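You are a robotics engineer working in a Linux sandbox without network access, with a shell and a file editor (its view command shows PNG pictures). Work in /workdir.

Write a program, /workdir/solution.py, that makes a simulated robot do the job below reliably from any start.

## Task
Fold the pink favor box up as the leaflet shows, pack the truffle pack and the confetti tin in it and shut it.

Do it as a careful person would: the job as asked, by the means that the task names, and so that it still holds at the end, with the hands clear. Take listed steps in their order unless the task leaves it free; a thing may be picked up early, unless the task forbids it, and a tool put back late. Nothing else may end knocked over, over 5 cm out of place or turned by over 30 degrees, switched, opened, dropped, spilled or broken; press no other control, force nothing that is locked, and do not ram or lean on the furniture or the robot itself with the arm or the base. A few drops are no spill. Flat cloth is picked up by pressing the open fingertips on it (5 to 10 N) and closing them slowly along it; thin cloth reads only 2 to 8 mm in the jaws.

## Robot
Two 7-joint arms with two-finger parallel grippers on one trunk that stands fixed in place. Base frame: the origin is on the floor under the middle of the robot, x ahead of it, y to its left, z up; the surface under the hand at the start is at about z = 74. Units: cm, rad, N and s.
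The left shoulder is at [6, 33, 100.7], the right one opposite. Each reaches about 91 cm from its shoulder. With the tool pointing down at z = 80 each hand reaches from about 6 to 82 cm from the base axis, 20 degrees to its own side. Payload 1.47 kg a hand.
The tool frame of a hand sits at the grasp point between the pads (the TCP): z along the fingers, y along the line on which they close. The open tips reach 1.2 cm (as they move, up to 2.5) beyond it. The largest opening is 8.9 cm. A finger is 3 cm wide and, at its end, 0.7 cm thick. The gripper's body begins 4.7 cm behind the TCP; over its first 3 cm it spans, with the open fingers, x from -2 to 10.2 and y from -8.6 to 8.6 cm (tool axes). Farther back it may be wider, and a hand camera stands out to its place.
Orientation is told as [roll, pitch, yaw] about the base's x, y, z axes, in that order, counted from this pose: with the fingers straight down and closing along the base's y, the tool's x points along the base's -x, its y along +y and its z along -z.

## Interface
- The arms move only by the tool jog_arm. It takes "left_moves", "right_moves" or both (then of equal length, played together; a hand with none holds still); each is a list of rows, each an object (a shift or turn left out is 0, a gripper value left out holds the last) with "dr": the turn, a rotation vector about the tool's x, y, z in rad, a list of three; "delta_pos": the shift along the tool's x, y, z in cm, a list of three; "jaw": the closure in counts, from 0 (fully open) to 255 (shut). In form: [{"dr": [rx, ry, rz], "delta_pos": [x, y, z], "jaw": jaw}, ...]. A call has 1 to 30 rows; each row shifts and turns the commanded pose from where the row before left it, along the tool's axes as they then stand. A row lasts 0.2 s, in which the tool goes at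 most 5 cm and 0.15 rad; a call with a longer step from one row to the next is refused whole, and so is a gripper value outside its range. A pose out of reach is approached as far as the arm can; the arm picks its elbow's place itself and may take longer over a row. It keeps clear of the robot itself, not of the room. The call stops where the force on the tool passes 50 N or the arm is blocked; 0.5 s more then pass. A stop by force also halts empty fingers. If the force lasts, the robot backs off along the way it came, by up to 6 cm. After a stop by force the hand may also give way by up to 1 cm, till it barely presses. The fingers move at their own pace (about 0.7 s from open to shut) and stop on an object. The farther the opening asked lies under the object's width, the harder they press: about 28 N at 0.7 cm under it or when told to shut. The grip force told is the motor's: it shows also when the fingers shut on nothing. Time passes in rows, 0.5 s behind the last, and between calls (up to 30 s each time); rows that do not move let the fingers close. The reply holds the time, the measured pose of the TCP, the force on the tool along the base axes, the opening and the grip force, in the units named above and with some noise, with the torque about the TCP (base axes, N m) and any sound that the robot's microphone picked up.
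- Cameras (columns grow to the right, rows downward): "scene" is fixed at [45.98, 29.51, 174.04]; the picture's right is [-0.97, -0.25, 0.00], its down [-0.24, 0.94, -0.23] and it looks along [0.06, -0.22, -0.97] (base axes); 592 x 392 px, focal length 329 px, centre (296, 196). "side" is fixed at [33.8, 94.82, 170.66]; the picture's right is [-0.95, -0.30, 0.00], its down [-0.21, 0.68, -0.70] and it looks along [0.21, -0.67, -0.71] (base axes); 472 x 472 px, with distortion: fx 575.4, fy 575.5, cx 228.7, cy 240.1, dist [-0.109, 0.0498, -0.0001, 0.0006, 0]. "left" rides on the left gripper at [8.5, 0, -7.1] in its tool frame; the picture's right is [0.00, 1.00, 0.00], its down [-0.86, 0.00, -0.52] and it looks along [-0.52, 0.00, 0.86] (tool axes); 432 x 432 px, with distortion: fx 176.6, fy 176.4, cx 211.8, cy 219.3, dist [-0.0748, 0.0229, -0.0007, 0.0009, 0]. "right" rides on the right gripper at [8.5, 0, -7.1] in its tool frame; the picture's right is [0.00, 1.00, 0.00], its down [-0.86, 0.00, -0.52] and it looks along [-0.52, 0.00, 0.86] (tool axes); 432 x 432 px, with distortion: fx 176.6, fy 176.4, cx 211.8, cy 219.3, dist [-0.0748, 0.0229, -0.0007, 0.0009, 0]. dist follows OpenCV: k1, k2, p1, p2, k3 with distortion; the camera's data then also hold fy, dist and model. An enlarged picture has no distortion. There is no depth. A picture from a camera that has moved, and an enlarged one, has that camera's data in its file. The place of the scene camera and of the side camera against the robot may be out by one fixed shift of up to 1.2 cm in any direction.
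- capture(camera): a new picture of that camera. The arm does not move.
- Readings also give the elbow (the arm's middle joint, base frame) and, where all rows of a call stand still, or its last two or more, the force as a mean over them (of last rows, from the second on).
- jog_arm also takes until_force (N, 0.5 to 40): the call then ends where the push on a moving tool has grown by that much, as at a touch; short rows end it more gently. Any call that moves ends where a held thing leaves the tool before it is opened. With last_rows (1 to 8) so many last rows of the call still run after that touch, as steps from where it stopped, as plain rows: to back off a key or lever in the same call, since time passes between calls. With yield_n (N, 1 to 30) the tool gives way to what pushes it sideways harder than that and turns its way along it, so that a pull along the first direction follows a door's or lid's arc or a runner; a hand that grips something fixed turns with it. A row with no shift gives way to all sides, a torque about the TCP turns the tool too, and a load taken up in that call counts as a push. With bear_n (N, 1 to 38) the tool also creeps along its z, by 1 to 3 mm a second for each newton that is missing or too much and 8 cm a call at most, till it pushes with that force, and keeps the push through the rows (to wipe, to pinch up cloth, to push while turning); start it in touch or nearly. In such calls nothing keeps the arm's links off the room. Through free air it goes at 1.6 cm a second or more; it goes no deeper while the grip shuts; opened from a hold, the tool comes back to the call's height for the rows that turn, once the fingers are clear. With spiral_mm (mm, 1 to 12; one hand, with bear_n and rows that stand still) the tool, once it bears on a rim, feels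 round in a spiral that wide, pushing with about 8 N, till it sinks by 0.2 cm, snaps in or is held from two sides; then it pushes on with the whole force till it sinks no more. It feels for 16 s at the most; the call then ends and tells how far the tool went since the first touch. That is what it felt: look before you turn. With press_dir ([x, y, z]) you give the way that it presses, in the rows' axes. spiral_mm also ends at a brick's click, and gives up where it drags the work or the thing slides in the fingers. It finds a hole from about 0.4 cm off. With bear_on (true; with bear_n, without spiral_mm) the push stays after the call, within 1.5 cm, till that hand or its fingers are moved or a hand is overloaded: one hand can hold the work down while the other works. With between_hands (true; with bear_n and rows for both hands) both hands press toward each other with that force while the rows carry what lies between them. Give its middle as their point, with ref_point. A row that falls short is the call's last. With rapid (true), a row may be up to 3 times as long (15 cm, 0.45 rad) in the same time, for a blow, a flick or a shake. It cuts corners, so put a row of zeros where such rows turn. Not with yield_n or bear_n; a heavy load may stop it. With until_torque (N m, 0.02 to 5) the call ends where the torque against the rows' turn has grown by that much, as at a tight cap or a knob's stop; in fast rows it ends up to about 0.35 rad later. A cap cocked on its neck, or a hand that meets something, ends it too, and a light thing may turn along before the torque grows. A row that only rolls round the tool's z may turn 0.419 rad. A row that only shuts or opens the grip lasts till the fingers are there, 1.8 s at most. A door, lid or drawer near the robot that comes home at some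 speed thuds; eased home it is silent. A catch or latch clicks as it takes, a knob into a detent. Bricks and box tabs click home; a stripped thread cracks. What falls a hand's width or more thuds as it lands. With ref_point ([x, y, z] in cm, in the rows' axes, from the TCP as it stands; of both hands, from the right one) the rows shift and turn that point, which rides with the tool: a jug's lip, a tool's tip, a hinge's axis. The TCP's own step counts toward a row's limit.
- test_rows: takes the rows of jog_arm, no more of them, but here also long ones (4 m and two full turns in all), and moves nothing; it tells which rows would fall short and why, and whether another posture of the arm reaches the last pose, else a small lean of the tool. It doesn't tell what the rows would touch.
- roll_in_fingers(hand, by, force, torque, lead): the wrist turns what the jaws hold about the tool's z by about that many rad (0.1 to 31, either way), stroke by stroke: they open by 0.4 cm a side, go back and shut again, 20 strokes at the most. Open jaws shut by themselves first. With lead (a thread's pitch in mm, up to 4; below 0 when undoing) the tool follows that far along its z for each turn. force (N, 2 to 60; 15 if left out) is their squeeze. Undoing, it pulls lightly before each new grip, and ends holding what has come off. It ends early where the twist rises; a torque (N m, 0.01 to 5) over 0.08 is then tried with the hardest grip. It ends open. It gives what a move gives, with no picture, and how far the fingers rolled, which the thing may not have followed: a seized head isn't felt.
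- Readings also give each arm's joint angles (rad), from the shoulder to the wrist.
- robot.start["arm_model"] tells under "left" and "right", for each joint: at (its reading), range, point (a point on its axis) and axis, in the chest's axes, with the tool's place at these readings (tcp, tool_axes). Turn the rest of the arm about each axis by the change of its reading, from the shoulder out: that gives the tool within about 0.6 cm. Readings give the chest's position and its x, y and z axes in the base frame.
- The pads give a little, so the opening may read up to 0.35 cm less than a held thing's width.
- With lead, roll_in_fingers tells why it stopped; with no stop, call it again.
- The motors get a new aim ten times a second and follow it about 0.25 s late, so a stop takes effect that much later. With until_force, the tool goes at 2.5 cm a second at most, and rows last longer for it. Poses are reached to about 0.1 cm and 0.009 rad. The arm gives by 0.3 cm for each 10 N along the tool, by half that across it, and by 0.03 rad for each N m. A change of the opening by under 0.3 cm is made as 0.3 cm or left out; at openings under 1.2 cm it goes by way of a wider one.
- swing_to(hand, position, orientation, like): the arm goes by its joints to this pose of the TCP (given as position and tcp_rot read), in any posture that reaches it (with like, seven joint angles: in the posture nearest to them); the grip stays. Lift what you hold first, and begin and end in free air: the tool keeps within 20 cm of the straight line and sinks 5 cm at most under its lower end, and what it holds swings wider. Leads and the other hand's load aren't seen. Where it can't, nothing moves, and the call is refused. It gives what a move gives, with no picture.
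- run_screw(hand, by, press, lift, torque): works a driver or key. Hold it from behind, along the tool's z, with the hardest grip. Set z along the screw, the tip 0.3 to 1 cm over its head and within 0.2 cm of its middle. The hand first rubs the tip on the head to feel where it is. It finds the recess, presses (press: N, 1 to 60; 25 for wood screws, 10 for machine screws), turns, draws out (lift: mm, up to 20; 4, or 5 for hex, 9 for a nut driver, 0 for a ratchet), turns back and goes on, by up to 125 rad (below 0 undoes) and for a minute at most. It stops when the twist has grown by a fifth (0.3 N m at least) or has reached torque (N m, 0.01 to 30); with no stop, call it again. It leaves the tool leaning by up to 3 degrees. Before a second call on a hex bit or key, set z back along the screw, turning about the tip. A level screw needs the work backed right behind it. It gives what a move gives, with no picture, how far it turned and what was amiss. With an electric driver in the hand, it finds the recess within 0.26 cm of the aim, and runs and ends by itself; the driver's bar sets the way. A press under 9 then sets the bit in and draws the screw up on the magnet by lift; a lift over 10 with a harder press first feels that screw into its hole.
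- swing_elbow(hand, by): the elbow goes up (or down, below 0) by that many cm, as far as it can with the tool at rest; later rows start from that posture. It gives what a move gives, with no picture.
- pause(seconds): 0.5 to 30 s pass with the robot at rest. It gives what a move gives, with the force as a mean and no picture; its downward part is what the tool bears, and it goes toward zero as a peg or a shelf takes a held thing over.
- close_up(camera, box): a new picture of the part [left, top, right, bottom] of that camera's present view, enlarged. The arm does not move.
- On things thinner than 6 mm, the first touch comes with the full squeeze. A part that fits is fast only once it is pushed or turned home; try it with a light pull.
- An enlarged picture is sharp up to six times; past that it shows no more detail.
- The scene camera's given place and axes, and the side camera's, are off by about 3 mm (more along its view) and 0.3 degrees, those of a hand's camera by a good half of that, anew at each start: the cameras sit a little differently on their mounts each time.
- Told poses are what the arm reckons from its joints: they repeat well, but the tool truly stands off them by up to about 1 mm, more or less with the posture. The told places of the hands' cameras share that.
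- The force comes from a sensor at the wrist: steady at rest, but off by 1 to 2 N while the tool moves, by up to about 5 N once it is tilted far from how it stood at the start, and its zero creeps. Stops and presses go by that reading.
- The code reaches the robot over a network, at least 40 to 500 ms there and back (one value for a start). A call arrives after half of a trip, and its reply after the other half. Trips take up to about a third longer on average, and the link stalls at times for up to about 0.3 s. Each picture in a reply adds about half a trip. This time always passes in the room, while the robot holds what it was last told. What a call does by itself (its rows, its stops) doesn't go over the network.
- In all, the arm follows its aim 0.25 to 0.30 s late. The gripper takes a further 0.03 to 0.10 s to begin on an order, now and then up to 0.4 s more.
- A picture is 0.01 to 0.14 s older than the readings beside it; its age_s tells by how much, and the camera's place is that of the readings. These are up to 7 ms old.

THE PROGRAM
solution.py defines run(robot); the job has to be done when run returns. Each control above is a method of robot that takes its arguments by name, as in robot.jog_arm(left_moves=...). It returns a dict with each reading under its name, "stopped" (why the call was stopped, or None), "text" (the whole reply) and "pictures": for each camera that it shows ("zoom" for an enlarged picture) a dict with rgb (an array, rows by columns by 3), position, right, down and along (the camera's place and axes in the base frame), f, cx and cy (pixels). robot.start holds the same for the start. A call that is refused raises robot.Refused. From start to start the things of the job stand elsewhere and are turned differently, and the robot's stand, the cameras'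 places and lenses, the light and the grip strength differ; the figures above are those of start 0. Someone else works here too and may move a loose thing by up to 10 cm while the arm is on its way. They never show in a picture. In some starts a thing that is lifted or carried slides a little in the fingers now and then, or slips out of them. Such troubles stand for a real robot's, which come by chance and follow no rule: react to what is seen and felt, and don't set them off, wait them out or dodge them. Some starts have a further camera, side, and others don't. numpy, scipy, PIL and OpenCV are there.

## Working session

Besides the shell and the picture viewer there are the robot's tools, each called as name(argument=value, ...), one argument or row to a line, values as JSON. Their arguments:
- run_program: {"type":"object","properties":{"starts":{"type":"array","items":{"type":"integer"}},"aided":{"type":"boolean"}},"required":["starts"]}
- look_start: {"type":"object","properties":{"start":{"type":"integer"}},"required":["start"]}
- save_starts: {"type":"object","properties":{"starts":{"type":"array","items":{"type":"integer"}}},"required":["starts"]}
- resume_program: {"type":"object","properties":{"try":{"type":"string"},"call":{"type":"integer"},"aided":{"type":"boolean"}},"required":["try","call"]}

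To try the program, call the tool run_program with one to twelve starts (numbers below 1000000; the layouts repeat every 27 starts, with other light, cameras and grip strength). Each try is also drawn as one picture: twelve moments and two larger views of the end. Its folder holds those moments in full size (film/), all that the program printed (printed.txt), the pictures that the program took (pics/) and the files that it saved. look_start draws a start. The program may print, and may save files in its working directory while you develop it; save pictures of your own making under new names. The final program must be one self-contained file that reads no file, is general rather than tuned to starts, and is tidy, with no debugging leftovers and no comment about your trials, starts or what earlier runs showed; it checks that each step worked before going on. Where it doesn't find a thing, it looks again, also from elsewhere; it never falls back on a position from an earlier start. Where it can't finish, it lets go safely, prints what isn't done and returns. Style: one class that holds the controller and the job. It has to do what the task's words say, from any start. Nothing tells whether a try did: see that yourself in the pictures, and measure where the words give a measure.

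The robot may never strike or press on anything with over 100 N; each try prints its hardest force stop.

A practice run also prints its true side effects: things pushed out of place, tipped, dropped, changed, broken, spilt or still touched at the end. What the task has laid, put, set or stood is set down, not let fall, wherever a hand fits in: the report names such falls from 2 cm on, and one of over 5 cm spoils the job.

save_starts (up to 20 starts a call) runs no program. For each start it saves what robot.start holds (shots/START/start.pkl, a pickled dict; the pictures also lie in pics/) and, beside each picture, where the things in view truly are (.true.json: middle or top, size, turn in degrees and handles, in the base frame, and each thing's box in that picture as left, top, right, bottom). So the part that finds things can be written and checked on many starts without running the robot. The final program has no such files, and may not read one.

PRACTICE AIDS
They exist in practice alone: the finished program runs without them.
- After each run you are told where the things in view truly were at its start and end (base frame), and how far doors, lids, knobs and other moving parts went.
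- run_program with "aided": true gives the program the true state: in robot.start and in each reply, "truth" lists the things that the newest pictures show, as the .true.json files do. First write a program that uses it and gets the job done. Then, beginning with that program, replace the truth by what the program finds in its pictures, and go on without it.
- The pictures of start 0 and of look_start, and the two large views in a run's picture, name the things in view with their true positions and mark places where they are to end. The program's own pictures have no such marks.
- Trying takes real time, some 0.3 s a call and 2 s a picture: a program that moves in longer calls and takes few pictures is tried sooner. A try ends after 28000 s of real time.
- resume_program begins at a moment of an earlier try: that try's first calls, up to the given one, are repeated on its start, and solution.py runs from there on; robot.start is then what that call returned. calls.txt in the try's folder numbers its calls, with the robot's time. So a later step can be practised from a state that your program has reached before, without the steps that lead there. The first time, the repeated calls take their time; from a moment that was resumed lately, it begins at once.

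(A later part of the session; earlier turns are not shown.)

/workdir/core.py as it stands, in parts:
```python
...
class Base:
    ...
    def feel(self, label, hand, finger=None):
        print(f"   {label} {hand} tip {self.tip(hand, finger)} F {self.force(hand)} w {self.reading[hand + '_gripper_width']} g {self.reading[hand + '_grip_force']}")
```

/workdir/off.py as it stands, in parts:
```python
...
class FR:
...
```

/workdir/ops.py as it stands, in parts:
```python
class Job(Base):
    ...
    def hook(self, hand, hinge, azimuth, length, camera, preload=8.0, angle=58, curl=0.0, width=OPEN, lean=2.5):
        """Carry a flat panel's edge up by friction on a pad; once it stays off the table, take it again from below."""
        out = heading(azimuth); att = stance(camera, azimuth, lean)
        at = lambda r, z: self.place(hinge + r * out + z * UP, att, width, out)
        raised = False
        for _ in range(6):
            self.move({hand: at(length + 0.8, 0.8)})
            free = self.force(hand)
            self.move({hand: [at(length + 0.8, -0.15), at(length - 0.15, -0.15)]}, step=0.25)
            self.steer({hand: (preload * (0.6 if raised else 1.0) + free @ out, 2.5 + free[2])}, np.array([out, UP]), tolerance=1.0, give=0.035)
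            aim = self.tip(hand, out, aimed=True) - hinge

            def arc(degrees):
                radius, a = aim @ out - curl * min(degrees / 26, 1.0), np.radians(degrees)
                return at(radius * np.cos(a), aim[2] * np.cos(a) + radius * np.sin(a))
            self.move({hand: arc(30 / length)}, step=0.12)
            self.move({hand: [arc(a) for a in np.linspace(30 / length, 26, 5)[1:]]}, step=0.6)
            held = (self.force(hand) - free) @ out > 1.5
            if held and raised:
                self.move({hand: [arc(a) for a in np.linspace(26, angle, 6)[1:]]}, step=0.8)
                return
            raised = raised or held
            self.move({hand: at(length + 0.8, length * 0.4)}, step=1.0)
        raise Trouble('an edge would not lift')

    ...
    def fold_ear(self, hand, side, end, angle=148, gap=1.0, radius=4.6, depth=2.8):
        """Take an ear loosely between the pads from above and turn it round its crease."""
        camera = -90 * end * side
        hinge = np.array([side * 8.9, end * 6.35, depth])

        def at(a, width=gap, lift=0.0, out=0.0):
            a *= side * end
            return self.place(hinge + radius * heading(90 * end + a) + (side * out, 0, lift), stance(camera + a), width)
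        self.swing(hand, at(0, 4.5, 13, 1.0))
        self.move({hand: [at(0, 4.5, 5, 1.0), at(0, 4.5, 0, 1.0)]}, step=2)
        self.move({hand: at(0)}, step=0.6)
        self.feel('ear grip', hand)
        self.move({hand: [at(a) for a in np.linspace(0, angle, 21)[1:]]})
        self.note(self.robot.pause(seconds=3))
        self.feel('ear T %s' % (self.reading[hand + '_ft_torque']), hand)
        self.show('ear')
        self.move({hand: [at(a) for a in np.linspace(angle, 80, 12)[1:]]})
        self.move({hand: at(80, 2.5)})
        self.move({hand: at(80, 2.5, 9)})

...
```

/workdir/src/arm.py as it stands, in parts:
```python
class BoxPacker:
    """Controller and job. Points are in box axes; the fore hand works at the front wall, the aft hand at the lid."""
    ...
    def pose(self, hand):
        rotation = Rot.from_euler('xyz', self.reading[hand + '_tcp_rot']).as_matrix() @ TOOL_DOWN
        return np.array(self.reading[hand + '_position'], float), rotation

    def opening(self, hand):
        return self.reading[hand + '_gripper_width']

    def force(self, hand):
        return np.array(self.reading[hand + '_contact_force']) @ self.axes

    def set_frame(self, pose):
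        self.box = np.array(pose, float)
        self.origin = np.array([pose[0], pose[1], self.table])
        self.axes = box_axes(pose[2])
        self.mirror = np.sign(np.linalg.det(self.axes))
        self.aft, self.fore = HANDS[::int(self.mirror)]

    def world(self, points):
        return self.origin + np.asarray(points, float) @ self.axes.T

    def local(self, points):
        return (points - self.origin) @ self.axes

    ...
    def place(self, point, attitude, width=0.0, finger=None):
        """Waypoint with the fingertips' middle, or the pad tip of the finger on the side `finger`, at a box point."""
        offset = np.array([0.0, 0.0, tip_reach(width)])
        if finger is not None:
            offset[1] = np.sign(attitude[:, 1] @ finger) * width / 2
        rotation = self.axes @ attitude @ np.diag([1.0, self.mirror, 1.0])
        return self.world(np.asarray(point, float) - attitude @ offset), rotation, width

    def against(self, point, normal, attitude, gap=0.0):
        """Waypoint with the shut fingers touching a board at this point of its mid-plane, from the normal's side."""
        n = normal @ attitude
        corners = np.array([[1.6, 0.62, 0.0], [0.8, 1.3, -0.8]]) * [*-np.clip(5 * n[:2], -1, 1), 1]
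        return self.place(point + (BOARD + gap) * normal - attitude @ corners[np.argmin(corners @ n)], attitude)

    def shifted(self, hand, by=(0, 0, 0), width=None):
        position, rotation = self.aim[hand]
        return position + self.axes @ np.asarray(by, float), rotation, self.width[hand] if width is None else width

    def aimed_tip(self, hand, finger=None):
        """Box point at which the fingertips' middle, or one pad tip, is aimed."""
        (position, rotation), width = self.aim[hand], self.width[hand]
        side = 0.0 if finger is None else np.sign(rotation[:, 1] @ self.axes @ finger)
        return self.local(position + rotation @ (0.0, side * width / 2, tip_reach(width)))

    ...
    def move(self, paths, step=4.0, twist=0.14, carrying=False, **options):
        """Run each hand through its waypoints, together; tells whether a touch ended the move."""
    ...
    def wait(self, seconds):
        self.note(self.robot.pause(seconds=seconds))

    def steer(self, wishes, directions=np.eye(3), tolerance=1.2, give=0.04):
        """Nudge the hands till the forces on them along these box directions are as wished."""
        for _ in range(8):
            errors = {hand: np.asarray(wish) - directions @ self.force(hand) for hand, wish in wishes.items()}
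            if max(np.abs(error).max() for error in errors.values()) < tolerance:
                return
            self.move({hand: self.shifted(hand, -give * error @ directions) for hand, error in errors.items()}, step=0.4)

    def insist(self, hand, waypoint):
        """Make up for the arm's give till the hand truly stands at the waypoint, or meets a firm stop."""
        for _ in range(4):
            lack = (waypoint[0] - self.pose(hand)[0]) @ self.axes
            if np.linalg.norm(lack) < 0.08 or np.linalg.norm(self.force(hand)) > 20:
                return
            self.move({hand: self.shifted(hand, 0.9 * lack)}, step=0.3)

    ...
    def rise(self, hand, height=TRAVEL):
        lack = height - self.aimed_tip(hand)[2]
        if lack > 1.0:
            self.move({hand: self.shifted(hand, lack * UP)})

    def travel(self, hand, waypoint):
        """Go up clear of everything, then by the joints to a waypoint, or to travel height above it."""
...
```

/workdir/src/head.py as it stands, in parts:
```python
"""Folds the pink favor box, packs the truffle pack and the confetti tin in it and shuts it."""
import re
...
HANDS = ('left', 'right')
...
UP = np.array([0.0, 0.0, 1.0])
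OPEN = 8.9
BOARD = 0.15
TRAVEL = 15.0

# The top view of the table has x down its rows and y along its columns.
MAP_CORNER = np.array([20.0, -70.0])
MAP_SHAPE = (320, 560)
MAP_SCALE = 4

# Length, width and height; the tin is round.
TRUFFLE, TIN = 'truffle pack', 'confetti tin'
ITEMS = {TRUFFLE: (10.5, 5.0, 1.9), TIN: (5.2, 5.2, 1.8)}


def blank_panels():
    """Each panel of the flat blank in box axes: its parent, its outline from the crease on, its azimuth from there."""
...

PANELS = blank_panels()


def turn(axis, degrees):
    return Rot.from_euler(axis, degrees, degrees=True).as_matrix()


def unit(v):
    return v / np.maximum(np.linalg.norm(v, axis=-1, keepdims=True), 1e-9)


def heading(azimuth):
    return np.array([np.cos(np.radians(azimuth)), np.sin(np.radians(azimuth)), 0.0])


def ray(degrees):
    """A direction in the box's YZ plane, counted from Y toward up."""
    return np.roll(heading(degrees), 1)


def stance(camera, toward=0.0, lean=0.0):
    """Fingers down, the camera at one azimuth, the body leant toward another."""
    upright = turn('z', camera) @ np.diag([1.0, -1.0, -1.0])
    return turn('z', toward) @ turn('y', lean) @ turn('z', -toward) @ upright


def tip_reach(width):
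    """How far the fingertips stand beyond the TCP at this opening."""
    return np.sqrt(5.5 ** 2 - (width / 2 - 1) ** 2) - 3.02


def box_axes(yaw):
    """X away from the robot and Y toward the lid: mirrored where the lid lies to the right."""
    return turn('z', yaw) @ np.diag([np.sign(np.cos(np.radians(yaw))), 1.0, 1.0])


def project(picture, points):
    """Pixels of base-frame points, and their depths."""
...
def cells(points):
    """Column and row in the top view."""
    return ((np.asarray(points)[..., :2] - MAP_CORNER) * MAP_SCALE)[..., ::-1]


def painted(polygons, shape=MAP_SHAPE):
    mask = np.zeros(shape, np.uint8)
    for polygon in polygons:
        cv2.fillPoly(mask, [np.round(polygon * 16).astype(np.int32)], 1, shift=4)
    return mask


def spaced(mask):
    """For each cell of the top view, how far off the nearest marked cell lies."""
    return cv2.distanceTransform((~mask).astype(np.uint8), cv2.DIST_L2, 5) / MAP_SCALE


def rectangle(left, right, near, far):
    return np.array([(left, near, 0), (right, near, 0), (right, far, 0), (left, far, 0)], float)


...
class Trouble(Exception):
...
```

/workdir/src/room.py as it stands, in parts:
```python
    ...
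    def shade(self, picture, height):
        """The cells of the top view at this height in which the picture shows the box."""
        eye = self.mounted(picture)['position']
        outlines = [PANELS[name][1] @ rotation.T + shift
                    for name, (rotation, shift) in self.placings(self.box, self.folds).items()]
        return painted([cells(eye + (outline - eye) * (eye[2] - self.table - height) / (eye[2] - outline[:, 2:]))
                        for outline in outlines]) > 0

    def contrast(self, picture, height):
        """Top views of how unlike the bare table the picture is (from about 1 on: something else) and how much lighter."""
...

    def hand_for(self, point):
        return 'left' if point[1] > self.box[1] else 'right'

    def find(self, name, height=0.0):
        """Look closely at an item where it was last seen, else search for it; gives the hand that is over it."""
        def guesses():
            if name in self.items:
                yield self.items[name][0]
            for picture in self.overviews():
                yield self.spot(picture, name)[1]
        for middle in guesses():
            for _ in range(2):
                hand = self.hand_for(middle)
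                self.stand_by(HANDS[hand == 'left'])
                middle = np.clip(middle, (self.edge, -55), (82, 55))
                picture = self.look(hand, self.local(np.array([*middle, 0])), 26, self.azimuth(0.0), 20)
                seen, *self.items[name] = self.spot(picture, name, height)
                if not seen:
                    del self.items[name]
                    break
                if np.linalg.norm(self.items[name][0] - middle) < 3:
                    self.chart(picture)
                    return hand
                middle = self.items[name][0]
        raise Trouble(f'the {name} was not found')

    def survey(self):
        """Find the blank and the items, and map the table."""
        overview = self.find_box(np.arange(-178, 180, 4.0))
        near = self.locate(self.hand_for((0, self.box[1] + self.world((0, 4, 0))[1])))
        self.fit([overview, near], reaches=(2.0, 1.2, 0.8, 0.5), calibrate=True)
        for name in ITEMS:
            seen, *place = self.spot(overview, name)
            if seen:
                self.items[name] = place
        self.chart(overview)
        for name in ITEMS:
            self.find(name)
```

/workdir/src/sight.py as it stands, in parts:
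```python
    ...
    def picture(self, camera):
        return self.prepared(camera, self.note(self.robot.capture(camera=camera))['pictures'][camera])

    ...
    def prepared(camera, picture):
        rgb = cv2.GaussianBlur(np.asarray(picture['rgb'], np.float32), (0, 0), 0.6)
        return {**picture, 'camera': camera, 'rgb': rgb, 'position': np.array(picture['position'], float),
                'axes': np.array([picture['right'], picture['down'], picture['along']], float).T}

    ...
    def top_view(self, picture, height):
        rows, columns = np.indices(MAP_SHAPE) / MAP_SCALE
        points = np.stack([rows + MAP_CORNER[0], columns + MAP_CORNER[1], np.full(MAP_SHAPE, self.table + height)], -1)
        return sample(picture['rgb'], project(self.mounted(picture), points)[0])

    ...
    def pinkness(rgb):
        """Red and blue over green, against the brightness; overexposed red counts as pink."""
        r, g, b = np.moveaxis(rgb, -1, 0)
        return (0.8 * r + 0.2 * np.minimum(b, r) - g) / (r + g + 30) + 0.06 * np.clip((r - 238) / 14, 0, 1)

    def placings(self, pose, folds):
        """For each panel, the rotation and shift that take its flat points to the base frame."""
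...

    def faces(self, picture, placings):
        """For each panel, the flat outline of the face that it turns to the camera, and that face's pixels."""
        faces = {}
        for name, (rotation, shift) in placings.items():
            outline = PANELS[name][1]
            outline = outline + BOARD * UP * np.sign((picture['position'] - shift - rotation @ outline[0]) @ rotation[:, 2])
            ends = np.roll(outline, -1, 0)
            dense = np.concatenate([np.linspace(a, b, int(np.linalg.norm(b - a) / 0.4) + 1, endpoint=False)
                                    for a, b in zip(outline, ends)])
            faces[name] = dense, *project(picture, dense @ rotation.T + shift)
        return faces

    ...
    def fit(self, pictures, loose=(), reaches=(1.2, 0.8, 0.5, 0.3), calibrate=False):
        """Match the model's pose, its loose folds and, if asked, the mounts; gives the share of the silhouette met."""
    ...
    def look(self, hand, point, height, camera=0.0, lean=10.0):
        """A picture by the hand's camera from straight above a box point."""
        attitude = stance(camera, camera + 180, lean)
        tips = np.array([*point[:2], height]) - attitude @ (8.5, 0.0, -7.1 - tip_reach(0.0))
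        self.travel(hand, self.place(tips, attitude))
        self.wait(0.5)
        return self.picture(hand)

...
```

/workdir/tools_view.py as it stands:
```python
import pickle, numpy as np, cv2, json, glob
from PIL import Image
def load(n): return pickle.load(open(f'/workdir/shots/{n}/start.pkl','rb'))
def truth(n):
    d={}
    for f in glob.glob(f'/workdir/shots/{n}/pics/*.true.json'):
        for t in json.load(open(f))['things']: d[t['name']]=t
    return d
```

View /workdir/tmp/a.png

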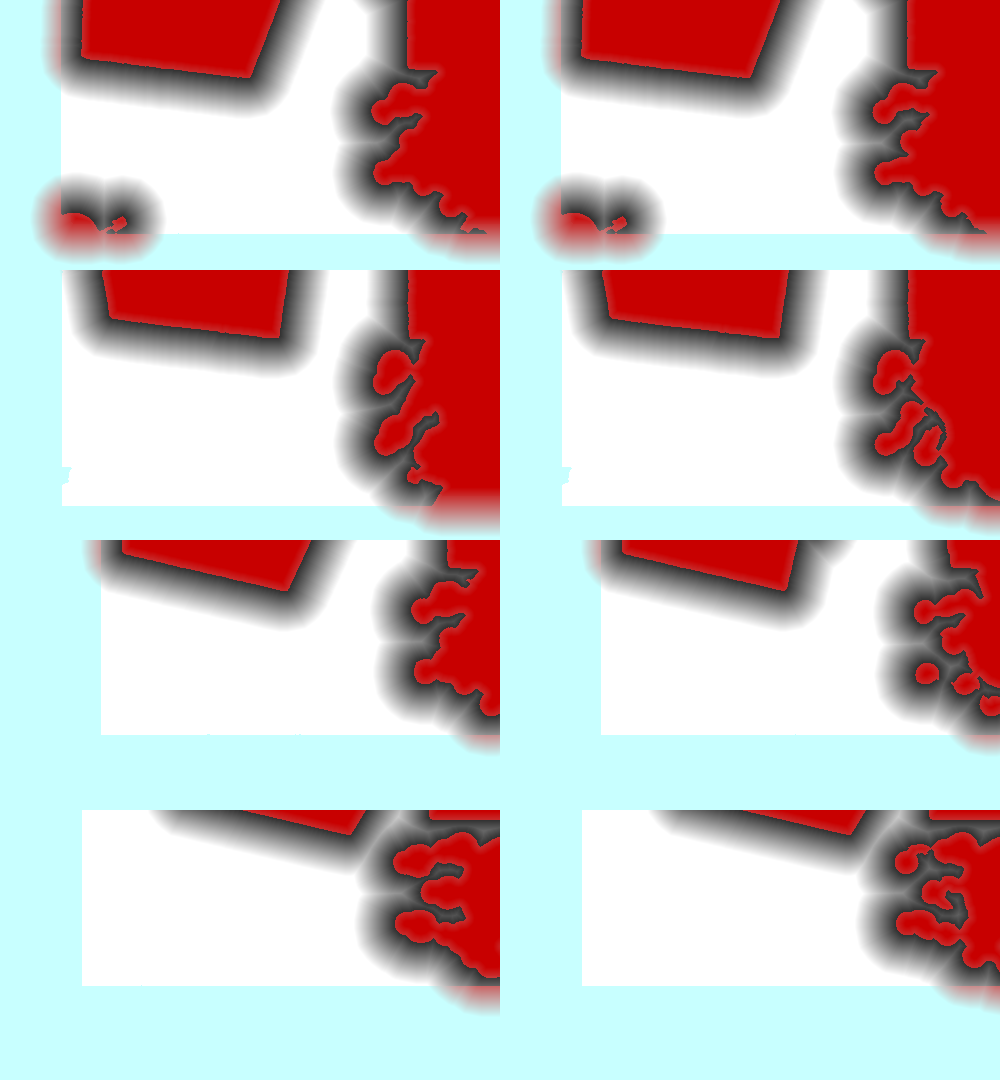

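```bash
cd /workdir && cat > src/job.py <<'E'

    # Moving the items

    def room(self, clearance, waypoint):
        """How far the gripper's low parts keep from the other things on the table."""
        position, rotation, width = waypoint
        points = position + (HULL + HULL_SPREAD * width / 2 + tip_reach(width) * UP) @ rotation.T
        column, row = cells(points[points[:, 2] < self.table + TALL]).T
        return ndimage.map_coordinates(clearance, [row, column], order=0, mode='nearest').min(initial=10.0)

    def within_reach(self, hand, waypoint):
        position, rotation, _ = waypoint
        shoulder = self.chest + self.arms[hand]['point'][0]
        wrist = (position - WRIST * rotation[:, 2] - shoulder)[:2]
        return np.linalg.norm(wrist) < REACH and unit(wrist) @ unit(rotation[:2, 0]) > -0.8

    def grip(self, middle, yaw, grasp, height, width):
        """Waypoint for a grasp of an item that lies at this base-frame place and height, the camera toward its yaw."""
        along, lean = grasp
        camera = self.azimuth(yaw)
        point = self.local(np.array([*middle, self.table + height])) + along * heading(camera)
        depth = max(0.9 - 0.01 * abs(lean), 0.25 + 1.6 * abs(np.sin(np.radians(lean))))
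        return self.place(point + depth * UP, stance(camera, camera + 180, lean), width)

    def best_grasp(self, hand, name):
        """The camera's azimuth, and the offset and lean, that leave the gripper room and are least awkward."""
        (middle, yaw), clearance, options = self.items[name], self.clearance(), []
        grasps = [(0.0, lean) for lean in (0, 15)]
        if name == TRUFFLE:
            grasps += [(-way * 3.5, way * lean) for way in (1, -1) for lean in (-15, 0, 15, 30)]
        for camera in yaw + np.array((0, 180) if name == TRUFFLE else (0, -45, 45, -90, 90)):
            for grasp in grasps:
                waypoint = self.grip(middle, camera, grasp, 0.0, ITEMS[name][1] + 1.4)
                awkward = 0.7 * abs(np.sign(grasp[0])) + 0.008 * abs(grasp[1]) - 0.05 * heading(camera)[0]
                if self.within_reach(hand, waypoint):
                    options.append((min(self.room(clearance, waypoint), 1.8) - awkward, camera, grasp))
        if not options or max(options)[0] < -1.5:
            raise Trouble(f'the {name} cannot be reached')
        return max(options)[1:]

    def take(self, hand, name, camera, grasp, height=0.0):
        middle, width = self.items[name][0], ITEMS[name][1]
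        self.travel(hand, self.grip(middle, camera, grasp, height, width + 1.4))
        self.move({hand: self.grip(middle, camera, grasp, height + 3.0, width + 1.4)}, step=2.5)
        self.wait(0.5)
        seen, now, _ = self.spot(self.picture(hand), name, height)
        if seen and np.linalg.norm(now - middle) > 0.8:
            self.items[name][0] = now
            raise Trouble(f'the {name} has moved')
        if self.move({hand: self.grip(middle, camera, grasp, height, width + 1.4)}, step=0.4, until_force=4):
            raise Trouble(f'the fingers met something beside the {name}')
        for squeeze in (0.25, 0.6):
            self.move({hand: self.shifted(hand, width=width - squeeze)}, step=0.3)
            self.wait(0.5)
            if self.holds(hand, name):
                return
        raise Trouble(f'the {name} is not in the fingers')

    def holds(self, hand, name):
        return self.reading[hand + '_grip_force'] > 5 and abs(self.opening(hand) - ITEMS[name][1]) < 0.7

    def carry(self, hand, name, camera, grasp, middle, yaw, height=0.0):
        """Take the held item to a place, no higher than need be, and set it down there."""
        width, start = self.width[hand], self.items[name][0]
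        yaw = camera + (yaw - camera + 180) % 360 - 180
        way = list(zip(np.linspace(start, middle, 12), np.linspace(camera, yaw, 12)))
        clearance = self.clearance()
        rooms = [self.room(clearance, self.grip(*place, grasp, 1.0, width)) for place in way]
        others = [np.c_[self.items[other][0][None], self.table + 2] for other in self.items if other != name]
        points = np.concatenate([self.surface(), *others])
        beside = np.min([np.linalg.norm(points[:, :2] - place, axis=1) for place, _ in way], 0) < 9
        lift = max(points[beside, 2].max(initial=self.table) - self.table + 1.2, TALL * (min(rooms) < min(rooms[0], 1) - 0.2))
        self.move({hand: self.grip(start, camera, grasp, lift, width)}, step=1.0, carrying=True)
        self.move({hand: [self.grip(*place, grasp, lift, width) for place, _ in zip(way, way)]}, step=2.5, carrying=True)
        self.items[name] = [np.array(middle), yaw]
        if not self.holds(hand, name):
            raise Trouble(f'the {name} has slipped')
        self.move({hand: self.grip(middle, yaw, grasp, height - 0.5, width)}, step=0.4, carrying=True, until_force=3)
        self.move({hand: self.shifted(hand, width=ITEMS[name][1] + 1.0)}, step=0.3)
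        self.wait(0.5)
        self.move({hand: self.shifted(hand, 2.5 * UP)}, step=1.0)
        self.rise(hand)

    def park(self, name, *zones):
        """Put an item on the nearest free spot that lies outside the first of these zones that leaves one."""
        hand = self.find(name)
        camera, grasp = self.best_grasp(hand, name)
        clearance, length = self.clearance(), ITEMS[name][0] - ITEMS[name][1]
        others = np.any([~self.bare, *(self.outline(other, 5.0) for other in self.items if other != name)], 0)
        for zone in zones:
            space = ndimage.minimum_filter1d(spaced(others | zone), int(length * MAP_SCALE) + 1, axis=0)
            spots = MAP_CORNER + np.argwhere(space[::4, ::4] > ITEMS[name][1] / 2 + 1.2) * 4 / MAP_SCALE
            for spot in spots[np.argsort(np.linalg.norm(spots - self.items[name][0], axis=1))]:
                waypoints = [self.grip(spot, 0.0, way, 0.0, ITEMS[name][1] + 1.4) for way in (grasp, (0.0, 15))]
                if all(self.within_reach(hand, w) and self.room(clearance, w) > 1.8 for w in waypoints):
                    self.take(hand, name, camera, grasp)
                    return self.carry(hand, name, camera, grasp, spot, 0.0)
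        raise Trouble(f'there is no room for the {name}')

    # Laying the blank out

    def best_pose(self):
        """Square to the robot, within reach, with room for the hands; the near side wholly on the table or well off it."""
        yaw = 90 - 90 * self.mirror
        x = self.edge + 16.6 if self.edge + 16.6 < FARTHEST else min(self.edge + 9.8, FARTHEST)
        clearance = self.clearance()

        def cost(y):
            air = self.zone((x, y, yaw), [rectangle(-7, 11, -33.5, 45)])
            beyond = y + (32.5 if self.mirror > 0 else 22.5) - self.end
            return abs(y) + 10 * max(-clearance[air].min(), 0) + 10 * max(beyond, 0)
        return np.array([x, min(np.arange(-15.0, 15.1), key=cost), yaw])

    @staticmethod
    def zone(pose, outlines):
        return painted([cells(outline @ box_axes(pose[2]).T + (*pose[:2], 0)) for outline in outlines]) > 0

    def lay_out(self):
        """Bring the blank to its best pose, and the items out of its way and the hands'."""
        flat = [outline for _, outline, _ in PANELS.values()]
        self.survey()
        for _ in range(10):
            lack = self.best_pose() - self.box
            lack[2] = (lack[2] + 180) % 360 - 180
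            there = np.all(np.abs(lack) < (0.7, 1.2, 2.5))
            sweep = spaced(np.any([self.zone(self.box + t * lack, flat) for t in np.linspace(0, 1.1, 9)], 0)) < 1.5
            work = spaced(self.zone(self.box + lack, [*flat, rectangle(-1, 1, 29, 33)])) < 3.5
            for name in ITEMS:
                if (self.outline(name) & (work if there else sweep)).any():
                    self.park(name, sweep | (spaced(work) < 1), sweep)
            if there:
                return self.calibrate()
            self.locate(self.hand_for(self.world((0, 4, 0)) + (0, self.box[1], 0)))
            self.drag(lack * min(1.15, 11 / np.linalg.norm(lack * (1, 1, 0.25))))
            self.stand_by(self.fore)
            self.chart(self.locate(self.aft))
        raise Trouble('the blank would not slide into place')

    def drag(self, by):
        """Slide and turn the blank under the fingertips of both hands."""
        spots = {self.fore: (np.array([-1.0, -9.0, 0]), stance(-60, -140, 15)),
                 self.aft: (np.array([-1.0, 17.0, 0]), stance(60, 140, 15))}
        for hand, (spot, attitude) in spots.items():
            self.travel(hand, self.place(spot, attitude))
        self.move({hand: self.place(spot + 1.6 * UP, attitude) for hand, (spot, attitude) in spots.items()})
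        wishes = {hand: self.force(hand) + 8 * UP for hand in spots}
        self.move({hand: self.place(spot + 0.3 * UP, attitude) for hand, (spot, attitude) in spots.items()}, step=0.4)
        self.steer(wishes)
        spots = {hand: (self.aimed_tip(hand), attitude) for hand, (_, attitude) in spots.items()}
        paths, start = {hand: [] for hand in spots}, self.box
        for t in np.linspace(0, 1, 7)[1:]:
            self.set_frame(start + t * by)
            for hand, (spot, attitude) in spots.items():
                paths[hand].append(self.place(spot, attitude))
        self.move(paths, step=1.0)
        self.move({hand: self.shifted(hand, 0.8 * UP) for hand in spots}, step=0.3)
        self.move({hand: self.shifted(hand, (TRAVEL - 1) * UP) for hand in spots})
        self.set_frame(start + 0.85 * by)

    def calibrate(self):
        """Learn how the hands' cameras sit from views of the flat blank with the wrists turned different ways."""
        pictures = []
        for hand, other in ((self.aft, self.fore), (self.fore, self.aft)):
            self.stand_by(other)
            pictures += [self.look(hand, (0, 4), 30, camera, 0.0) for camera in (-70, 0, 70)]
        if self.fit(pictures, calibrate=True) < 0.55:
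            raise Trouble('the blank has moved')

    # Folding

    def hold(self, hand, spot, toward, lean=50, force=25, height=0.0):
        """Press the shut fingertips on a spot, the hand leant out of the way."""
        attitude = stance(toward + 180, toward, lean)
        spot = np.array([*spot, height])
        self.travel(hand, self.place(spot + 5 * heading(toward), attitude))
        self.move({hand: self.place(spot + (1.4 + 1.6 * np.sin(np.radians(lean))) * UP, attitude)})
        free = self.force(hand)
        if not self.move({hand: self.place(spot - 0.5 * UP, attitude)}, step=0.25, until_force=3):
            raise Trouble('the fingers found nothing to press on')
        self.touch[hand] = self.shifted(hand, 0.3 * UP)
        self.steer({hand: free + force * UP}, give=0.05)

    def unhold(self, hand):
        self.move({hand: self.touch.pop(hand)}, step=0.3)
        self.move({hand: self.shifted(hand, 0.6 * UP)}, step=0.3)
        self.rise(hand)

    def hook(self, hand, hinge, azimuth, length, camera, angle=58, curl=0.0, width=OPEN, lean=2.5):
        """Carry a flat panel's edge up by friction on a pad; once it stays off the table, take it again from below."""
        out = heading(azimuth)
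        overhangs = self.world(hinge + length * out)[0] < self.edge - 1.0
        low, width, lean = (-0.9, OPEN, 12) if overhangs else (-0.15, width, lean)
        directions = np.array([out] if overhangs else [out, UP])

        def at(radius, height):
            return self.place(hinge + radius * out + height * UP, stance(camera, azimuth, lean), width, out)

        def arc(degrees):
            radius, a = start @ out - curl * min(degrees / 26, 1.0), np.radians(degrees)
            return at(radius * np.cos(a), start[2] * np.cos(a) + radius * np.sin(a))
        self.travel(hand, at(length + 0.8, 0))
        raised = False
        for _ in range(6):
            self.move({hand: at(length + 0.8, 0.8)})
            free = self.force(hand)
            self.move({hand: [at(length + 0.8, low), at(length - 0.15, low)]}, step=0.25)
            push = (4.8 if raised else 8.0) * out + 2.5 * UP
            self.steer({hand: directions @ (free + push)}, directions, tolerance=1.0, give=0.035)
            start = self.aimed_tip(hand, out) - hinge
            self.move({hand: arc(30 / length)}, step=0.12)
            self.move({hand: [arc(a) for a in np.linspace(30 / length, 26, 5)[1:]]}, step=0.6)
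            held = (self.force(hand) - free) @ out > 1.5
            if held and raised:
                self.move({hand: [arc(a) for a in np.linspace(26, angle, 6)[1:]]}, step=0.8)
                return at
            raised = raised or held
            self.move({hand: at(length + 0.8, length * 0.4)}, step=1.0)
        raise Trouble('an edge would not lift')

    def crease(self, hand, name, least, peak, dwell):
        """Bend a panel past upright and let it spring back, each time farther, till it rests at the least angle."""
        _, outline, azimuth = PANELS[name]
        out, camera = heading(azimuth), 0 if name == 'flap' else 90
        length = np.ptp(outline @ out)
        hinge = (outline[0] @ out) * out + (0, 2.0 if 'side' in name else 20.4 * ('wing' in name), 0)
        radius = length - 1.6
        loose = [name, *(panel for panel in PANELS if PANELS[panel][0] == name)]

        def slant(degrees):
            return heading(degrees)[0] * out + heading(degrees)[1] * UP

        def attitude(lean):
            return turn('x', -10 * (name == 'far side')) @ stance(camera, azimuth, lean)

        def above(reach, height):
            return self.place(hinge + reach * out + height * UP, attitude(0))

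        def press(degrees):
            return self.against(hinge + BOARD * UP + radius * slant(degrees), slant(degrees - 90),
                                attitude(np.interp(degrees, (70, 160), (0, 16))))
        for _ in range(4):
            rest = self.folds[name]
            if rest >= least:
                return
            if rest < 40:
                at = self.hook(hand, hinge, azimuth, length, camera, **({} if 'side' in name else {'width': 4.0, 'lean': 8}))
                self.move({hand: [at(radius * heading(a)[0] + BOARD, radius * heading(a)[1] + BOARD) for a in (80, 100, 70)]},
                          step=0.8)
                self.move({hand: [at(length * 0.7 + 0.9, length), at(length * 0.7 + 0.9, length + 2.5)]}, step=1.5)
                rest = 48
            else:
                self.travel(hand, above(length, 0))
            clear = length * heading(rest)[0] + 1.9
            self.move({hand: [above(clear, length + 2.5), above(clear, radius * heading(rest)[1])]}, step=1.5)
            self.move({hand: [press(a) for a in np.linspace(rest + 15, peak, 10)]}, step=0.8)
            self.insist(hand, press(peak))
            self.wait(dwell)
            self.move({hand: [press(a) for a in np.linspace(peak, 70, 6)[1:]] + [above(3.0, length)]}, step=1.5)
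            self.folds[name] = 0.58 * peak
            self.locate(hand, loose, above=(0, hinge[1] if 'side' in name else 17), height=28)
            peak = min(peak + np.clip((least + 3 - self.folds[name]) / 0.6, 0, 12), 166)
        if self.folds[name] < least - 5:
            raise Trouble(f'the {name} does not stay up')

    def fold_sides(self):
        self.stand_by(self.fore)
        self.locate(self.aft, SIDES)
        self.hold(self.fore, (0, -5), -90)
        for name in SIDES:
            self.crease(self.aft, name, least=85, peak=148, dwell=30)
        self.unhold(self.fore)

    def fold_ear(self, hand, side, end):
        """Take an ear loosely between the pads from above and turn it round its crease."""
        hinge = np.array([side * 8.9, end * 6.35, 2.8])

        def at(degrees, width=1.0, lift=0.0, out=0.0):
            degrees *= side * end
            return self.place(hinge + 4.6 * heading(90 * end + degrees) + (side * out, 0, lift),
                              stance(degrees - 90 * end * side), width)
        self.travel(hand, at(0, 4.5, 5, 1.0))
        self.move({hand: [at(0, 4.5, 5, 1.0), at(0, 4.5, 0, 1.0)]}, step=2)
        self.move({hand: at(0)}, step=0.6)
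        self.move({hand: [at(a) for a in np.linspace(0, 148, 21)[1:]]})
        self.wait(3)
        self.move({hand: [*(at(a) for a in np.linspace(148, 80, 12)[1:]), at(80, 2.5), at(80, 2.5, 9)]})

    def fold_ears(self):
        for hand, holder, name, end in ((self.aft, self.fore, 'back', 1), (self.fore, self.aft, 'front', -1)):
            ears = {f'far {name} ear': 1, f'near {name} ear': -1}
            self.stand_by(hand)
            self.hold(holder, (3, -15 * end), -90 * end, lean=35, force=12)
            for attempt in range(3):
                self.locate(hand, [*SIDES, *ears], above=(0, 2 * end))
                todo = [ear for ear in ears if self.folds[ear] < 45]
                if not todo:
                    break
                if attempt == 2:
                    raise Trouble('an ear does not stay in')
                for ear in todo:
                    self.fold_ear(hand, ears[ear], end)
                    self.folds[ear] = 82.0
            self.unhold(holder)

    def right_side(self, hand, side):
        """Nudge a side a little past upright, so that it comes to rest as straight as it can."""
        def at(x, height):
            return self.place((side * x, -2.5, height), stance(-90, 90 - 90 * side, 2.5), 4.0, heading(90 - 90 * side))
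        self.travel(hand, at(10.6, 4.6))
        self.move({hand: at(10.6, 4.6)})
        self.move({hand: at(8.45, 4.6)}, step=0.4)
        self.wait(4)
        self.move({hand: at(10.4, 4.6)}, step=0.5)

    def roll_front(self, hand):
        """Push the front wall upright, lay the inner wall over it and pinch the two together."""
        inward = heading(90)

        def span(y, height, width, lean, finger=-inward):
            return self.place((0, y, height), stance(0, -90, lean), width, finger)

        def poke(pivot, radius, angle, lean):
            _, y, z = pivot + radius * ray(180 - angle) + BOARD * ray(270 - angle) + 0.62 * ray(180 + lean)
            return span(y, z, 0.0, lean)
        self.travel(hand, span(-20, 0, 0.0, 45))
        self.move({hand: [span(-20, 7, 0.0, 45), span(-17, 3.2, 0.0, 45)]})
        self.move({hand: [poke((0, -6.67, BOARD), 4.8, a, 55) for a in np.linspace(24, 87, 7)]}, step=0.8)
        over = [poke((0, -6.6, 5.9), 4.0, 98, 40)]
        over += [poke((0, -6.5, 5.95), 4.1, *angles) for angles in ((115, 35), (135, 25), (150, 15), (163, 4))]
        self.move({hand: over + [span(-2.7, 7.1, 6.5, 3, inward), span(-2.7, 7.0, 6.5, 27, inward)]}, step=0.6, twist=0.07)
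        self.move({hand: [span(*s) for s in ((-6.95, 4.5, 4.8, 27), (-6.95, 3.6, 4.2, 20), (-6.95, 3.3, 3.7, 12),
                                             (-6.9, 2.4, 2.9, 4), (-6.9, 0.95, 2.7, 0))]}, step=0.5, twist=0.07)
        self.move({hand: self.place((0, -5.9, 1.05), stance(0))}, step=0.6)
        for _ in range(5):
            self.move({hand: self.shifted(hand, (0, -0.15, 0.12))}, step=0.15)
            if self.opening(hand) < 1.2:
                break
        pinched = 0.4 < self.opening(hand) < 1.2
        self.move({hand: self.place((0, -6.3, 1.5), stance(0), 3.0)}, step=0.6)
        self.move({hand: self.place((0, -6.3, 9.0), stance(0), 3.0)}, step=2)
        if not pinched:
            raise Trouble('the inner wall did not come down')

    def fold_front(self):
        fore, aft = self.fore, self.aft
        self.stand_by(fore)
        self.hold(aft, (0, 4.5), 90, lean=58)
        self.locate(fore, [*SIDES, 'front'], above=(0, -3))
        if self.folds['front'] < 15:
            at = self.hook(fore, np.array([0, -6.67, 0]), -90, 11.78, 0, angle=50, curl=0.7)
            self.move({fore: [at(5.0, 8.8), at(2.5, 9.3), at(0.8, 9.3)]}, step=0.8)
            self.move({fore: [at(5.0, 9.0), at(10.5, 7)]}, step=2)
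            self.folds.update(front=25.0, rim=15.0, inner=15.0)
        for side in (1, -1):
            self.right_side(fore, side)
        self.roll_front(fore)
        self.folds.update({name: 90.0 for name in PANELS if 'front' in name or name in (*SIDES, 'rim', 'inner')})
        self.unhold(aft)

    def lock_front(self):
        """Press on the front wall's top till the tabs click into their slots."""
        self.stand_by(self.aft)
        self.locate(self.fore)
        for x in (0.0, 4.7, -4.7):
            if self.clicks < 2:
                self.hold(self.fore, (x, -6.9), -90, lean=25, force=20, height=5.9)
                self.unhold(self.fore)

    def tip_tray(self):
        """Pinch the front wall and rock the tray about the back crease, so that the lid comes to rest off the table."""
        def wall(tilt, width=0.0):
            spin = turn('x', -tilt)
            return self.place(BACK_CREASE + spin @ ((0, -6.33, 2.2) - BACK_CREASE), spin @ stance(0, 180, 20), width)
        self.travel(self.fore, wall(0, 3.0))
        if self.move({self.fore: wall(0, 3.0)}, step=0.5, until_force=5):
            raise Trouble('the fingers missed the front wall')
        self.move({self.fore: wall(0)}, step=0.6)
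        self.move({self.fore: [wall(tilt) for tilt in (*range(6, 43, 6), *range(36, -1, -6))]}, step=1.0)
        self.folds['back'] = 14.0

    def let_go(self, hand, width=3.0):
        self.move({hand: self.shifted(hand, width=max(self.opening(hand) + 0.5, width))}, step=0.6)
        self.move({hand: self.shifted(hand, 4 * UP)}, step=1.0)
        self.rise(hand)

    def fold_back(self):
        """Raise the back wall with the lid, then lay them down again for the wings and the flap to be bent."""
        fore, aft = self.fore, self.aft

        def chain(angle, side, radius=20.8):
            return self.place(BACK_CREASE + radius * ray(angle) + side * 0.7 * ray(angle + 90),
                              stance(0, 90, 35 if side < 0 else 20))
        self.stand_by(aft)
        self.locate(fore, ['back'], above=(0, 8))
        self.tip_tray()
        self.travel(aft, self.place((0, 33, 0), stance(0, 90, 35)))
        self.move({aft: [self.place((0, 32, 1.2), stance(0, 90, 35)), chain(5, -1)]}, step=2)
        self.move({aft: [chain(a, -1) for a in np.linspace(5, 94, 12)[1:]]}, step=1.5)
        self.move({aft: [chain(a, -1) for a in np.linspace(94, 40, 8)[1:]]}, step=2.5)
        self.move({aft: [chain(40, -1, 27), chain(68, 1, 27), chain(68, 1)]})
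        self.move({aft: [chain(a, 1) for a in np.linspace(68, 0, 10)[1:]]}, step=1.5)
        self.folds['back'] = 0.0
        self.touch[aft] = self.shifted(aft, 0.3 * UP)
        self.let_go(fore)
        self.hold(fore, (0, 16.5), -90, lean=35)
        self.unhold(aft)

    def fold_lid(self):
        if self.fore not in self.touch:
            self.fold_back()
        self.locate(self.aft, ['flap', *WINGS], above=(0, 17), height=28)
        self.crease(self.aft, 'flap', least=60, peak=118, dwell=2)
        for name in WINGS:
            self.crease(self.aft, name, least=89, peak=156, dwell=10)
        self.unhold(self.fore)
        self.stand_by(self.aft)
        self.folds['back'] = 6.0
        self.locate(self.fore, ['back'], above=(0, 8))
        self.tip_tray()
        self.let_go(self.fore)

    # Packing and shutting

    def pack(self, name):
        hand = self.find(name)
        if self.best_grasp(hand, name)[1][0]:
            self.park(name, spaced(painted([cells(self.surface()[None])]) > 0) < 8)
            hand = self.find(name)
        self.locate(hand, ['back'], above=(0, 6))
        hand = self.find(name)
        camera, grasp = self.best_grasp(hand, name)
        self.take(hand, name, camera, grasp)
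        yaw = self.box[2] + 90 * self.mirror - 90 - (name == TIN) * (90 if hand == 'left' else -90)
        self.carry(hand, name, camera, grasp, self.world(SEATS[name])[:2], yaw, 2 * BOARD)
        seen, middle, _ = self.spot(self.locate(hand, ['back']), name, 2 * BOARD)
        print('   packed', seen, self.local(np.array([*middle, 0])))

    def shut(self):
        """Push the lid over with the aft hand while the fore hand backs the front wall and then tucks the flap in."""
        fore, aft = self.fore, self.aft

        def knee(wall):
            return BACK_CREASE + 5.69 * ray(wall)

        def lid(wall, top, along=10.0, lean=35, sink=0.0):
            return self.against(knee(wall) + along * ray(wall + top), ray(wall + top - 90), stance(0, 90, lean), -sink)

        def flap(top, bend, along=3.4, gap=0.0):
            return self.against(knee(90) + 12.32 * ray(90 + top) + along * ray(90 + top + bend), ray(top + bend),
                                stance(0, -90, 45), gap)

        def stop(gap, height=3.6):
            return self.against(np.array([0, -6.67, height]), ray(180), stance(0, -90, 58), gap)
        self.stand_by(aft)
        self.locate(fore, ['back', 'lid'], above=(0, 8))
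        self.travel(fore, stop(3))
        self.move({fore: stop(2)})
        self.move({fore: stop(0)}, step=0.5)
        self.travel(aft, self.place((0, 30, 0), stance(0, 90, 35)))
        self.move({aft: [self.place((0, 28, 1.2), stance(0, 90, 35)), lid(6, 0)]}, step=2)
        self.move({aft: [lid(a, 0) for a in np.linspace(6, 88, 10)[1:]]}, step=1.5)
        self.move({aft: [lid(90, 10), lid(90, 20, 8.5, 40), lid(90, 30, 6.5, 40), lid(90, 42, 5, 40),
                         lid(90, 50, 5, 37), lid(90, 58, 5, 35)]}, step=0.8)
        self.move({fore: stop(1)}, step=0.3)
        self.move({fore: [stop(6), stop(6, 13), flap(58, 55, gap=1.0)]}, step=2)
        self.move({fore: [flap(58, 75), flap(58, 95), flap(58, 114)]}, step=0.5)
        for top, bend, along in ((63, 114, 3.4), (68, 113, 3.4), (74, 112, 2.2)):
            self.move({fore: flap(top, bend, along), aft: lid(90, top, 5, 35, 0.1)}, step=0.3)
        self.move({fore: self.shifted(fore, (0, -2.5, 1))}, step=0.5)
        self.move({fore: self.shifted(fore, (0, -6, 5))})
        self.move({aft: [lid(90, top, 5, 30, 0.15) for top in (84, 90)]}, step=0.3)
        self.move({aft: self.shifted(aft, (0, 0.5, 1.5))}, step=0.3)
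        self.folds.update({name: 90.0 for name in PANELS}, flap=85.0)
        self.stand_by(fore)
        self.locate(aft, ['lid'], above=(-11, -2), height=25, lean=35)
        self.stand_by(aft)
E
python3 - <<'E'
s=open('/workdir/src/head.py').read()
s=s.replace("TRAVEL = 15.0\n","""TRAVEL = 15.0
TALL = 10.0
WRIST = 24.7
REACH = 69.0
FARTHEST = 56.8

# Corners of the shut gripper in tool axes, counted from its fingertips, and which of them move out with the fingers.
HULL = np.array([(x, side * y, -back) for side in (-1, 0, 1) for xs, y, back in (
    ((-1.6, 1.6), 1.3, 0.5), ((-1.9, 1.9), 4.2, 4.5), ((-1.9, 1.9), 4.2, 6.0), ((-2.5, 3.8), 5.1, 7.2),
    ((-2.5, 3.8), 5.1, 10.0), ((-5.5, 7.5, 10.7), 2.2, 9.0), ((-5.5, 10.7), 2.2, 12.5)) for x in xs])
HULL_SPREAD = np.sign(HULL) * (0, 1, 0) * (HULL[:, 2:] > -7)
""")
s=s.replace("PANELS = blank_panels()\n","""PANELS = blank_panels()
SIDES, WINGS = ('far side', 'near side'), ('far wing', 'near wing')
BACK_CREASE = np.array([0, 6.64, BOARD])
""")
s=s.replace("TIN: (5.2, 5.2, 1.8)}\n","TIN: (5.2, 5.2, 1.8)}\nSEATS = {TRUFFLE: (0.0, 3.4, 0.0), TIN: (0.0, -2.05, 0.0)}\n")
open('/workdir/src/head.py','w').write(s)
s=open('/workdir/src/sight.py').read()
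s=s.replace('''    def faces(self''','''    def surface(self):
        """Base-frame points along the edges of all panels."""
        return np.concatenate([dense(PANELS[name][1]) @ rotation.T + shift
                               for name, (rotation, shift) in self.placings(self.box, self.folds).items()])

    def faces(self''')
s=s.replace('''            ends = np.roll(outline, -1, 0)
            dense = np.concatenate([np.linspace(a, b, int(np.linalg.norm(b - a) / 0.4) + 1, endpoint=False)
                                    for a, b in zip(outline, ends)])
            faces[name] = dense, *project(picture, dense @ rotation.T + shift)''','''            outline = dense(outline)
            faces[name] = outline, *project(picture, outline @ rotation.T + shift)''')
open('/workdir/src/sight.py','w').write(s)
s=open('/workdir/src/head.py').read()
s=s.replace('''def rectangle(''','''def dense(outline):
    return np.concatenate([np.linspace(a, b, int(np.linalg.norm(b - a) / 0.4) + 1, endpoint=False)
                           for a, b in zip(outline, np.roll(outline, -1, 0))])


def rectangle(''')
open('/workdir/src/head.py','w').write(s)
s=open('/workdir/src/job.py').read()
s=s.replace("[self.grip(*place, grasp, lift, width) for place, _ in zip(way, way)]","[self.grip(*place, grasp, lift, width) for place in way]")
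s=s.replace("self.hand_for(self.world((0, 4, 0)) + (0, self.box[1], 0))","self.nearer_hand()")
s=s.replace("spaced(painted([cells(self.surface()[None])]) > 0) < 8","spaced(self.zone(self.box, [rectangle(-9, 9, -7, 28)])) < 7")
open('/workdir/src/job.py','w').write(s)
s=open('/workdir/src/room.py').read()
s=s.replace("self.hand_for((0, self.box[1] + self.world((0, 4, 0))[1]))","self.nearer_hand()")
s=s.replace('''    def hand_for(self, point):
        return 'left' if point[1] > self.box[1] else 'right'
''','''    def nearer_hand(self, point=None):
        """The hand on whose side a base-frame point, or else the box, lies; the other is taken out of its way."""
        left = (self.world((0, 4, 0)) if point is None else point)[1] > 0
        self.stand_by(HANDS[int(left)])
        return HANDS[int(not left)]
''')
s=s.replace('''                hand = self.hand_for(middle)
                self.stand_by(HANDS[hand == 'left'])
''','''                hand = self.nearer_hand(middle)
''')
open('/workdir/src/room.py','w').write(s)
E
cat > t7.py <<'E'
# planner simulation on true geometry
from off import *
from lay import things
G=np.array([(16.6,-81.7),(31.8,-81.2),(24.4,-88.1),(14,-91.5),(8.5,-98.3),(36,-90)])
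EL={0:(42.5,45),1:(37.5,45),2:(42.5,35),3:(42.5,40),4:(47.5,40),5:(37.5,45),6:(42.5,35),7:(37.5,35),8:(32.5,40),9:(37.5,30),10:(42.5,40),11:(37.5,35),12:(32.5,45),13:(42.5,40),14:(37.5,40),15:(32.5,45),16:(42.5,35),17:(47.5,30),18:(32.5,45),19:(42.5,45),20:(37.5,40),21:(37.5,35),22:(42.5,50),23:(37.5,35),24:(42.5,45),25:(32.5,35),26:(37.5,40)}
class Sim(BoxPacker):
    def survey(s): pass
    def find(s,name,height=0): return 'left' if s.items[name][0][1]>0 else 'right'
    def nearer_hand(s,p=None): return 'left'
    def take(s,hand,name,camera,grasp,height=0): s.log+=' take %s cam %.0f %s room %.1f'%(name[:3],camera,grasp,s.room(s.clearance(),s.grip(s.items[name][0],camera,grasp,0,ITEMS[name][1]+1.4)))
    def carry(s,hand,name,camera,grasp,middle,yaw,height=0): s.log+=' -> %s'%middle; s.items[name]=[middle,yaw]
    def locate(s,*a,**k): pass
    def chart(s,p): pass
    def stand_by(s,h): pass
    def calibrate(s): pass
    def drag(s,by): s.log+=' d'; s.set_frame(s.box+0.85*by)
for n in range(27):
    j=Sim(FR(n)); T=truth(n); e,L=EL[n]; b=T['pink favor box']; j.set_frame((*b['centre'][:2],b['yaw'])); j.edge,j.end=e+0.9,L-0.3; j.log=''
    x,y=np.indices(MAP_SHAPE)/MAP_SCALE+MAP_CORNER[:,None,None]; j.bare=(x>j.edge)&(y<j.end)&(y>L-110)
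    for g in G+(e,L): j.bare&=np.hypot(x-g[0],y-g[1])>3.0
    P=BoxPacker.prepared('scene',load(n)['pictures']['scene']); bare=j.bare.copy(); u=j.contrast(P,0)[0]
    leaf=ndimage.binary_opening(~(u<1)&(x>e+33)&(y>L-72)&~(spaced(j.shade(P,0))<2)&(j.pinkness(np.nan_to_num(j.top_view(P,0)))>-1),iterations=14); j.bare&=~leaf
    for name in ITEMS: j.items[name]=[np.array(T[name]['centre'][:2]),(T[name]['yaw']+90)%180-90 if name==TRUFFLE else 0.0]; j.bare|=j.outline(name,1)&bare
    try:
        j.lay_out(); j.log+=' | pose %s |'%j.box[:2]
        for name in ITEMS:
            h=j.find(name); c,g=j.best_grasp(h,name)
            if g[0]: j.park(name, spaced(j.zone(j.box, [rectangle(-9, 9, -7, 28)])) < 7); c,g=j.best_grasp(h,name)
            j.log+=' %s %.0f %s'%(name[:3],c,g)
    except Trouble as t: j.log+=' TROUBLE %s'%t
    print(n,j.log.replace('take ','').replace('0.0, ','0,'))
E
time python3 t7.py
```

```text
0  d | pose [53.32  1.02] | tru -20 (0,15) con 0 (0,0)
1  tru cam 27 (3.5, 0) room 3.5 -> [ 45. -25.] d | pose [54.98  0.97] | tru 0 (0,0) con 0 (0,0)
2  con cam 0 (0,0) room 7.0 -> [69. 30.] d d | pose [53.28 -0.04] | tru -17 (0,15) con 0 (0,0)
3  d | pose [53.33 -0.11] | tru cam 9 (3.5, -15) room 1.1 -> [ 59. -28.] tru 0 (0,0) con 0 (0,0)
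4  d d | pose [56.81 -0.01] | tru 143 (0,0) con 0 (0,15)
5  d | pose [55.25  1.29] | tru 13 (0,15) con 0 (0,15)
6  d | pose [53.3  1.9] | tru -16 (0,15) con 0 (0,0)
7  con cam 0 (0,0) room 10.0 -> [71. 30.] d | pose [54.93 -0.16] | tru 9 (0,15) con 0 (0,0)
8  d d | pose [50.03 -0.04] | tru -29 (0,15) con 0 (0,0)
9  TROUBLE there is no room for the confetti tin
10  con cam 0 (0,0) room 10.0 -> [66. 35.] d | pose [53.37 -0.05] | tru cam 21 (3.5, -15) room 1.7 -> [ 57. -28.] tru 0 (0,0) con 0 (0,0)
11  con cam 0 (0,0) room 10.0 -> [71. 30.] d | pose [54.74 -0.66] | tru -22 (0,15) con 0 (0,0)
12  d con cam 0 (0,0) room 10.0 -> [42. 39.] | pose [49.93  0.97] | tru cam -3 (3.5, 0) room 1.1 -> [ 52. -23.] tru 0 (0,0) con 0 (0,0)
13  tru cam 105 (0,0) room 1.7 -> [ 67. -30.] d con cam 45 (0,0) room 2.9 -> [73. 27.] | pose [53.3  -0.14] | tru 0 (0,0) con 0 (0,0)
14  con cam 0 (0,0) room 7.7 -> [68. 35.] d | pose [55.35 -0.53] | tru -1 (0,0) con 0 (0,0)
15  tru cam -18 (0,0) room 5.9 -> [ 42. -26.] d | pose [50.6   1.45] | tru 0 (0,0) con 0 (0,0)
16  d d | pose [53.23 -0.03] | tru -18 (0,0) con 0 (0,0)
17  con cam 0 (0,0) room 10.0 -> [72. 25.] d d | pose [56.85 -3.09] | tru -22 (0,15) con 0 (0,0)
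18  d d tru cam -28 (0,15) room 2.4 -> [ 67. -23.] | pose [50.04  1.01] | tru 0 (0,0) con 0 (0,0)
19  tru cam -19 (0,0) room 3.3 -> [ 51. -27.] con cam 0 (0,0) room 10.0 -> [61. 39.] d d | pose [53.28  0.96] | tru 0 (0,0) con 0 (0,0)
20  d con cam 0 (0,0) room 5.2 -> [71. 30.] | pose [55.03 -0.1 ] | tru cam -3 (-3.5, 30) room 0.6 -> [ 55. -28.] tru 0 (0,0) con 0 (0,0)
21  TROUBLE there is no room for the confetti tin
22  d d | pose [53.24  6.01] | tru 18 (0,0) con 0 (0,15)
23  con cam 0 (0,0) room 10.0 -> [71. 30.] d d | pose [55.   -0.03] | tru -6 (0,0) con 0 (0,0)
24  tru cam 14 (-3.5, 15) room 1.1 -> [ 80. -23.] con cam 0 (0,0) room 10.0 -> [61. 39.] d d | pose [53.23  0.98] | tru 0 (0,15) con 0 (0,0)
25  con cam 45 (0,0) room 4.4 -> [66. 30.] d d | pose [50.  -0.1] | tru -4 (0,0) con 0 (0,0)
26  con cam 0 (0,0) room 10.0 -> [46. 35.] d con cam 0 (0,0) room 10.0 -> [46. 35.] | pose [55.07 -0.15] | tru -6 (0,0) con 0 (0,0)
real	0m5.243s
user	0m5.076s
sys	0m0.320s
```

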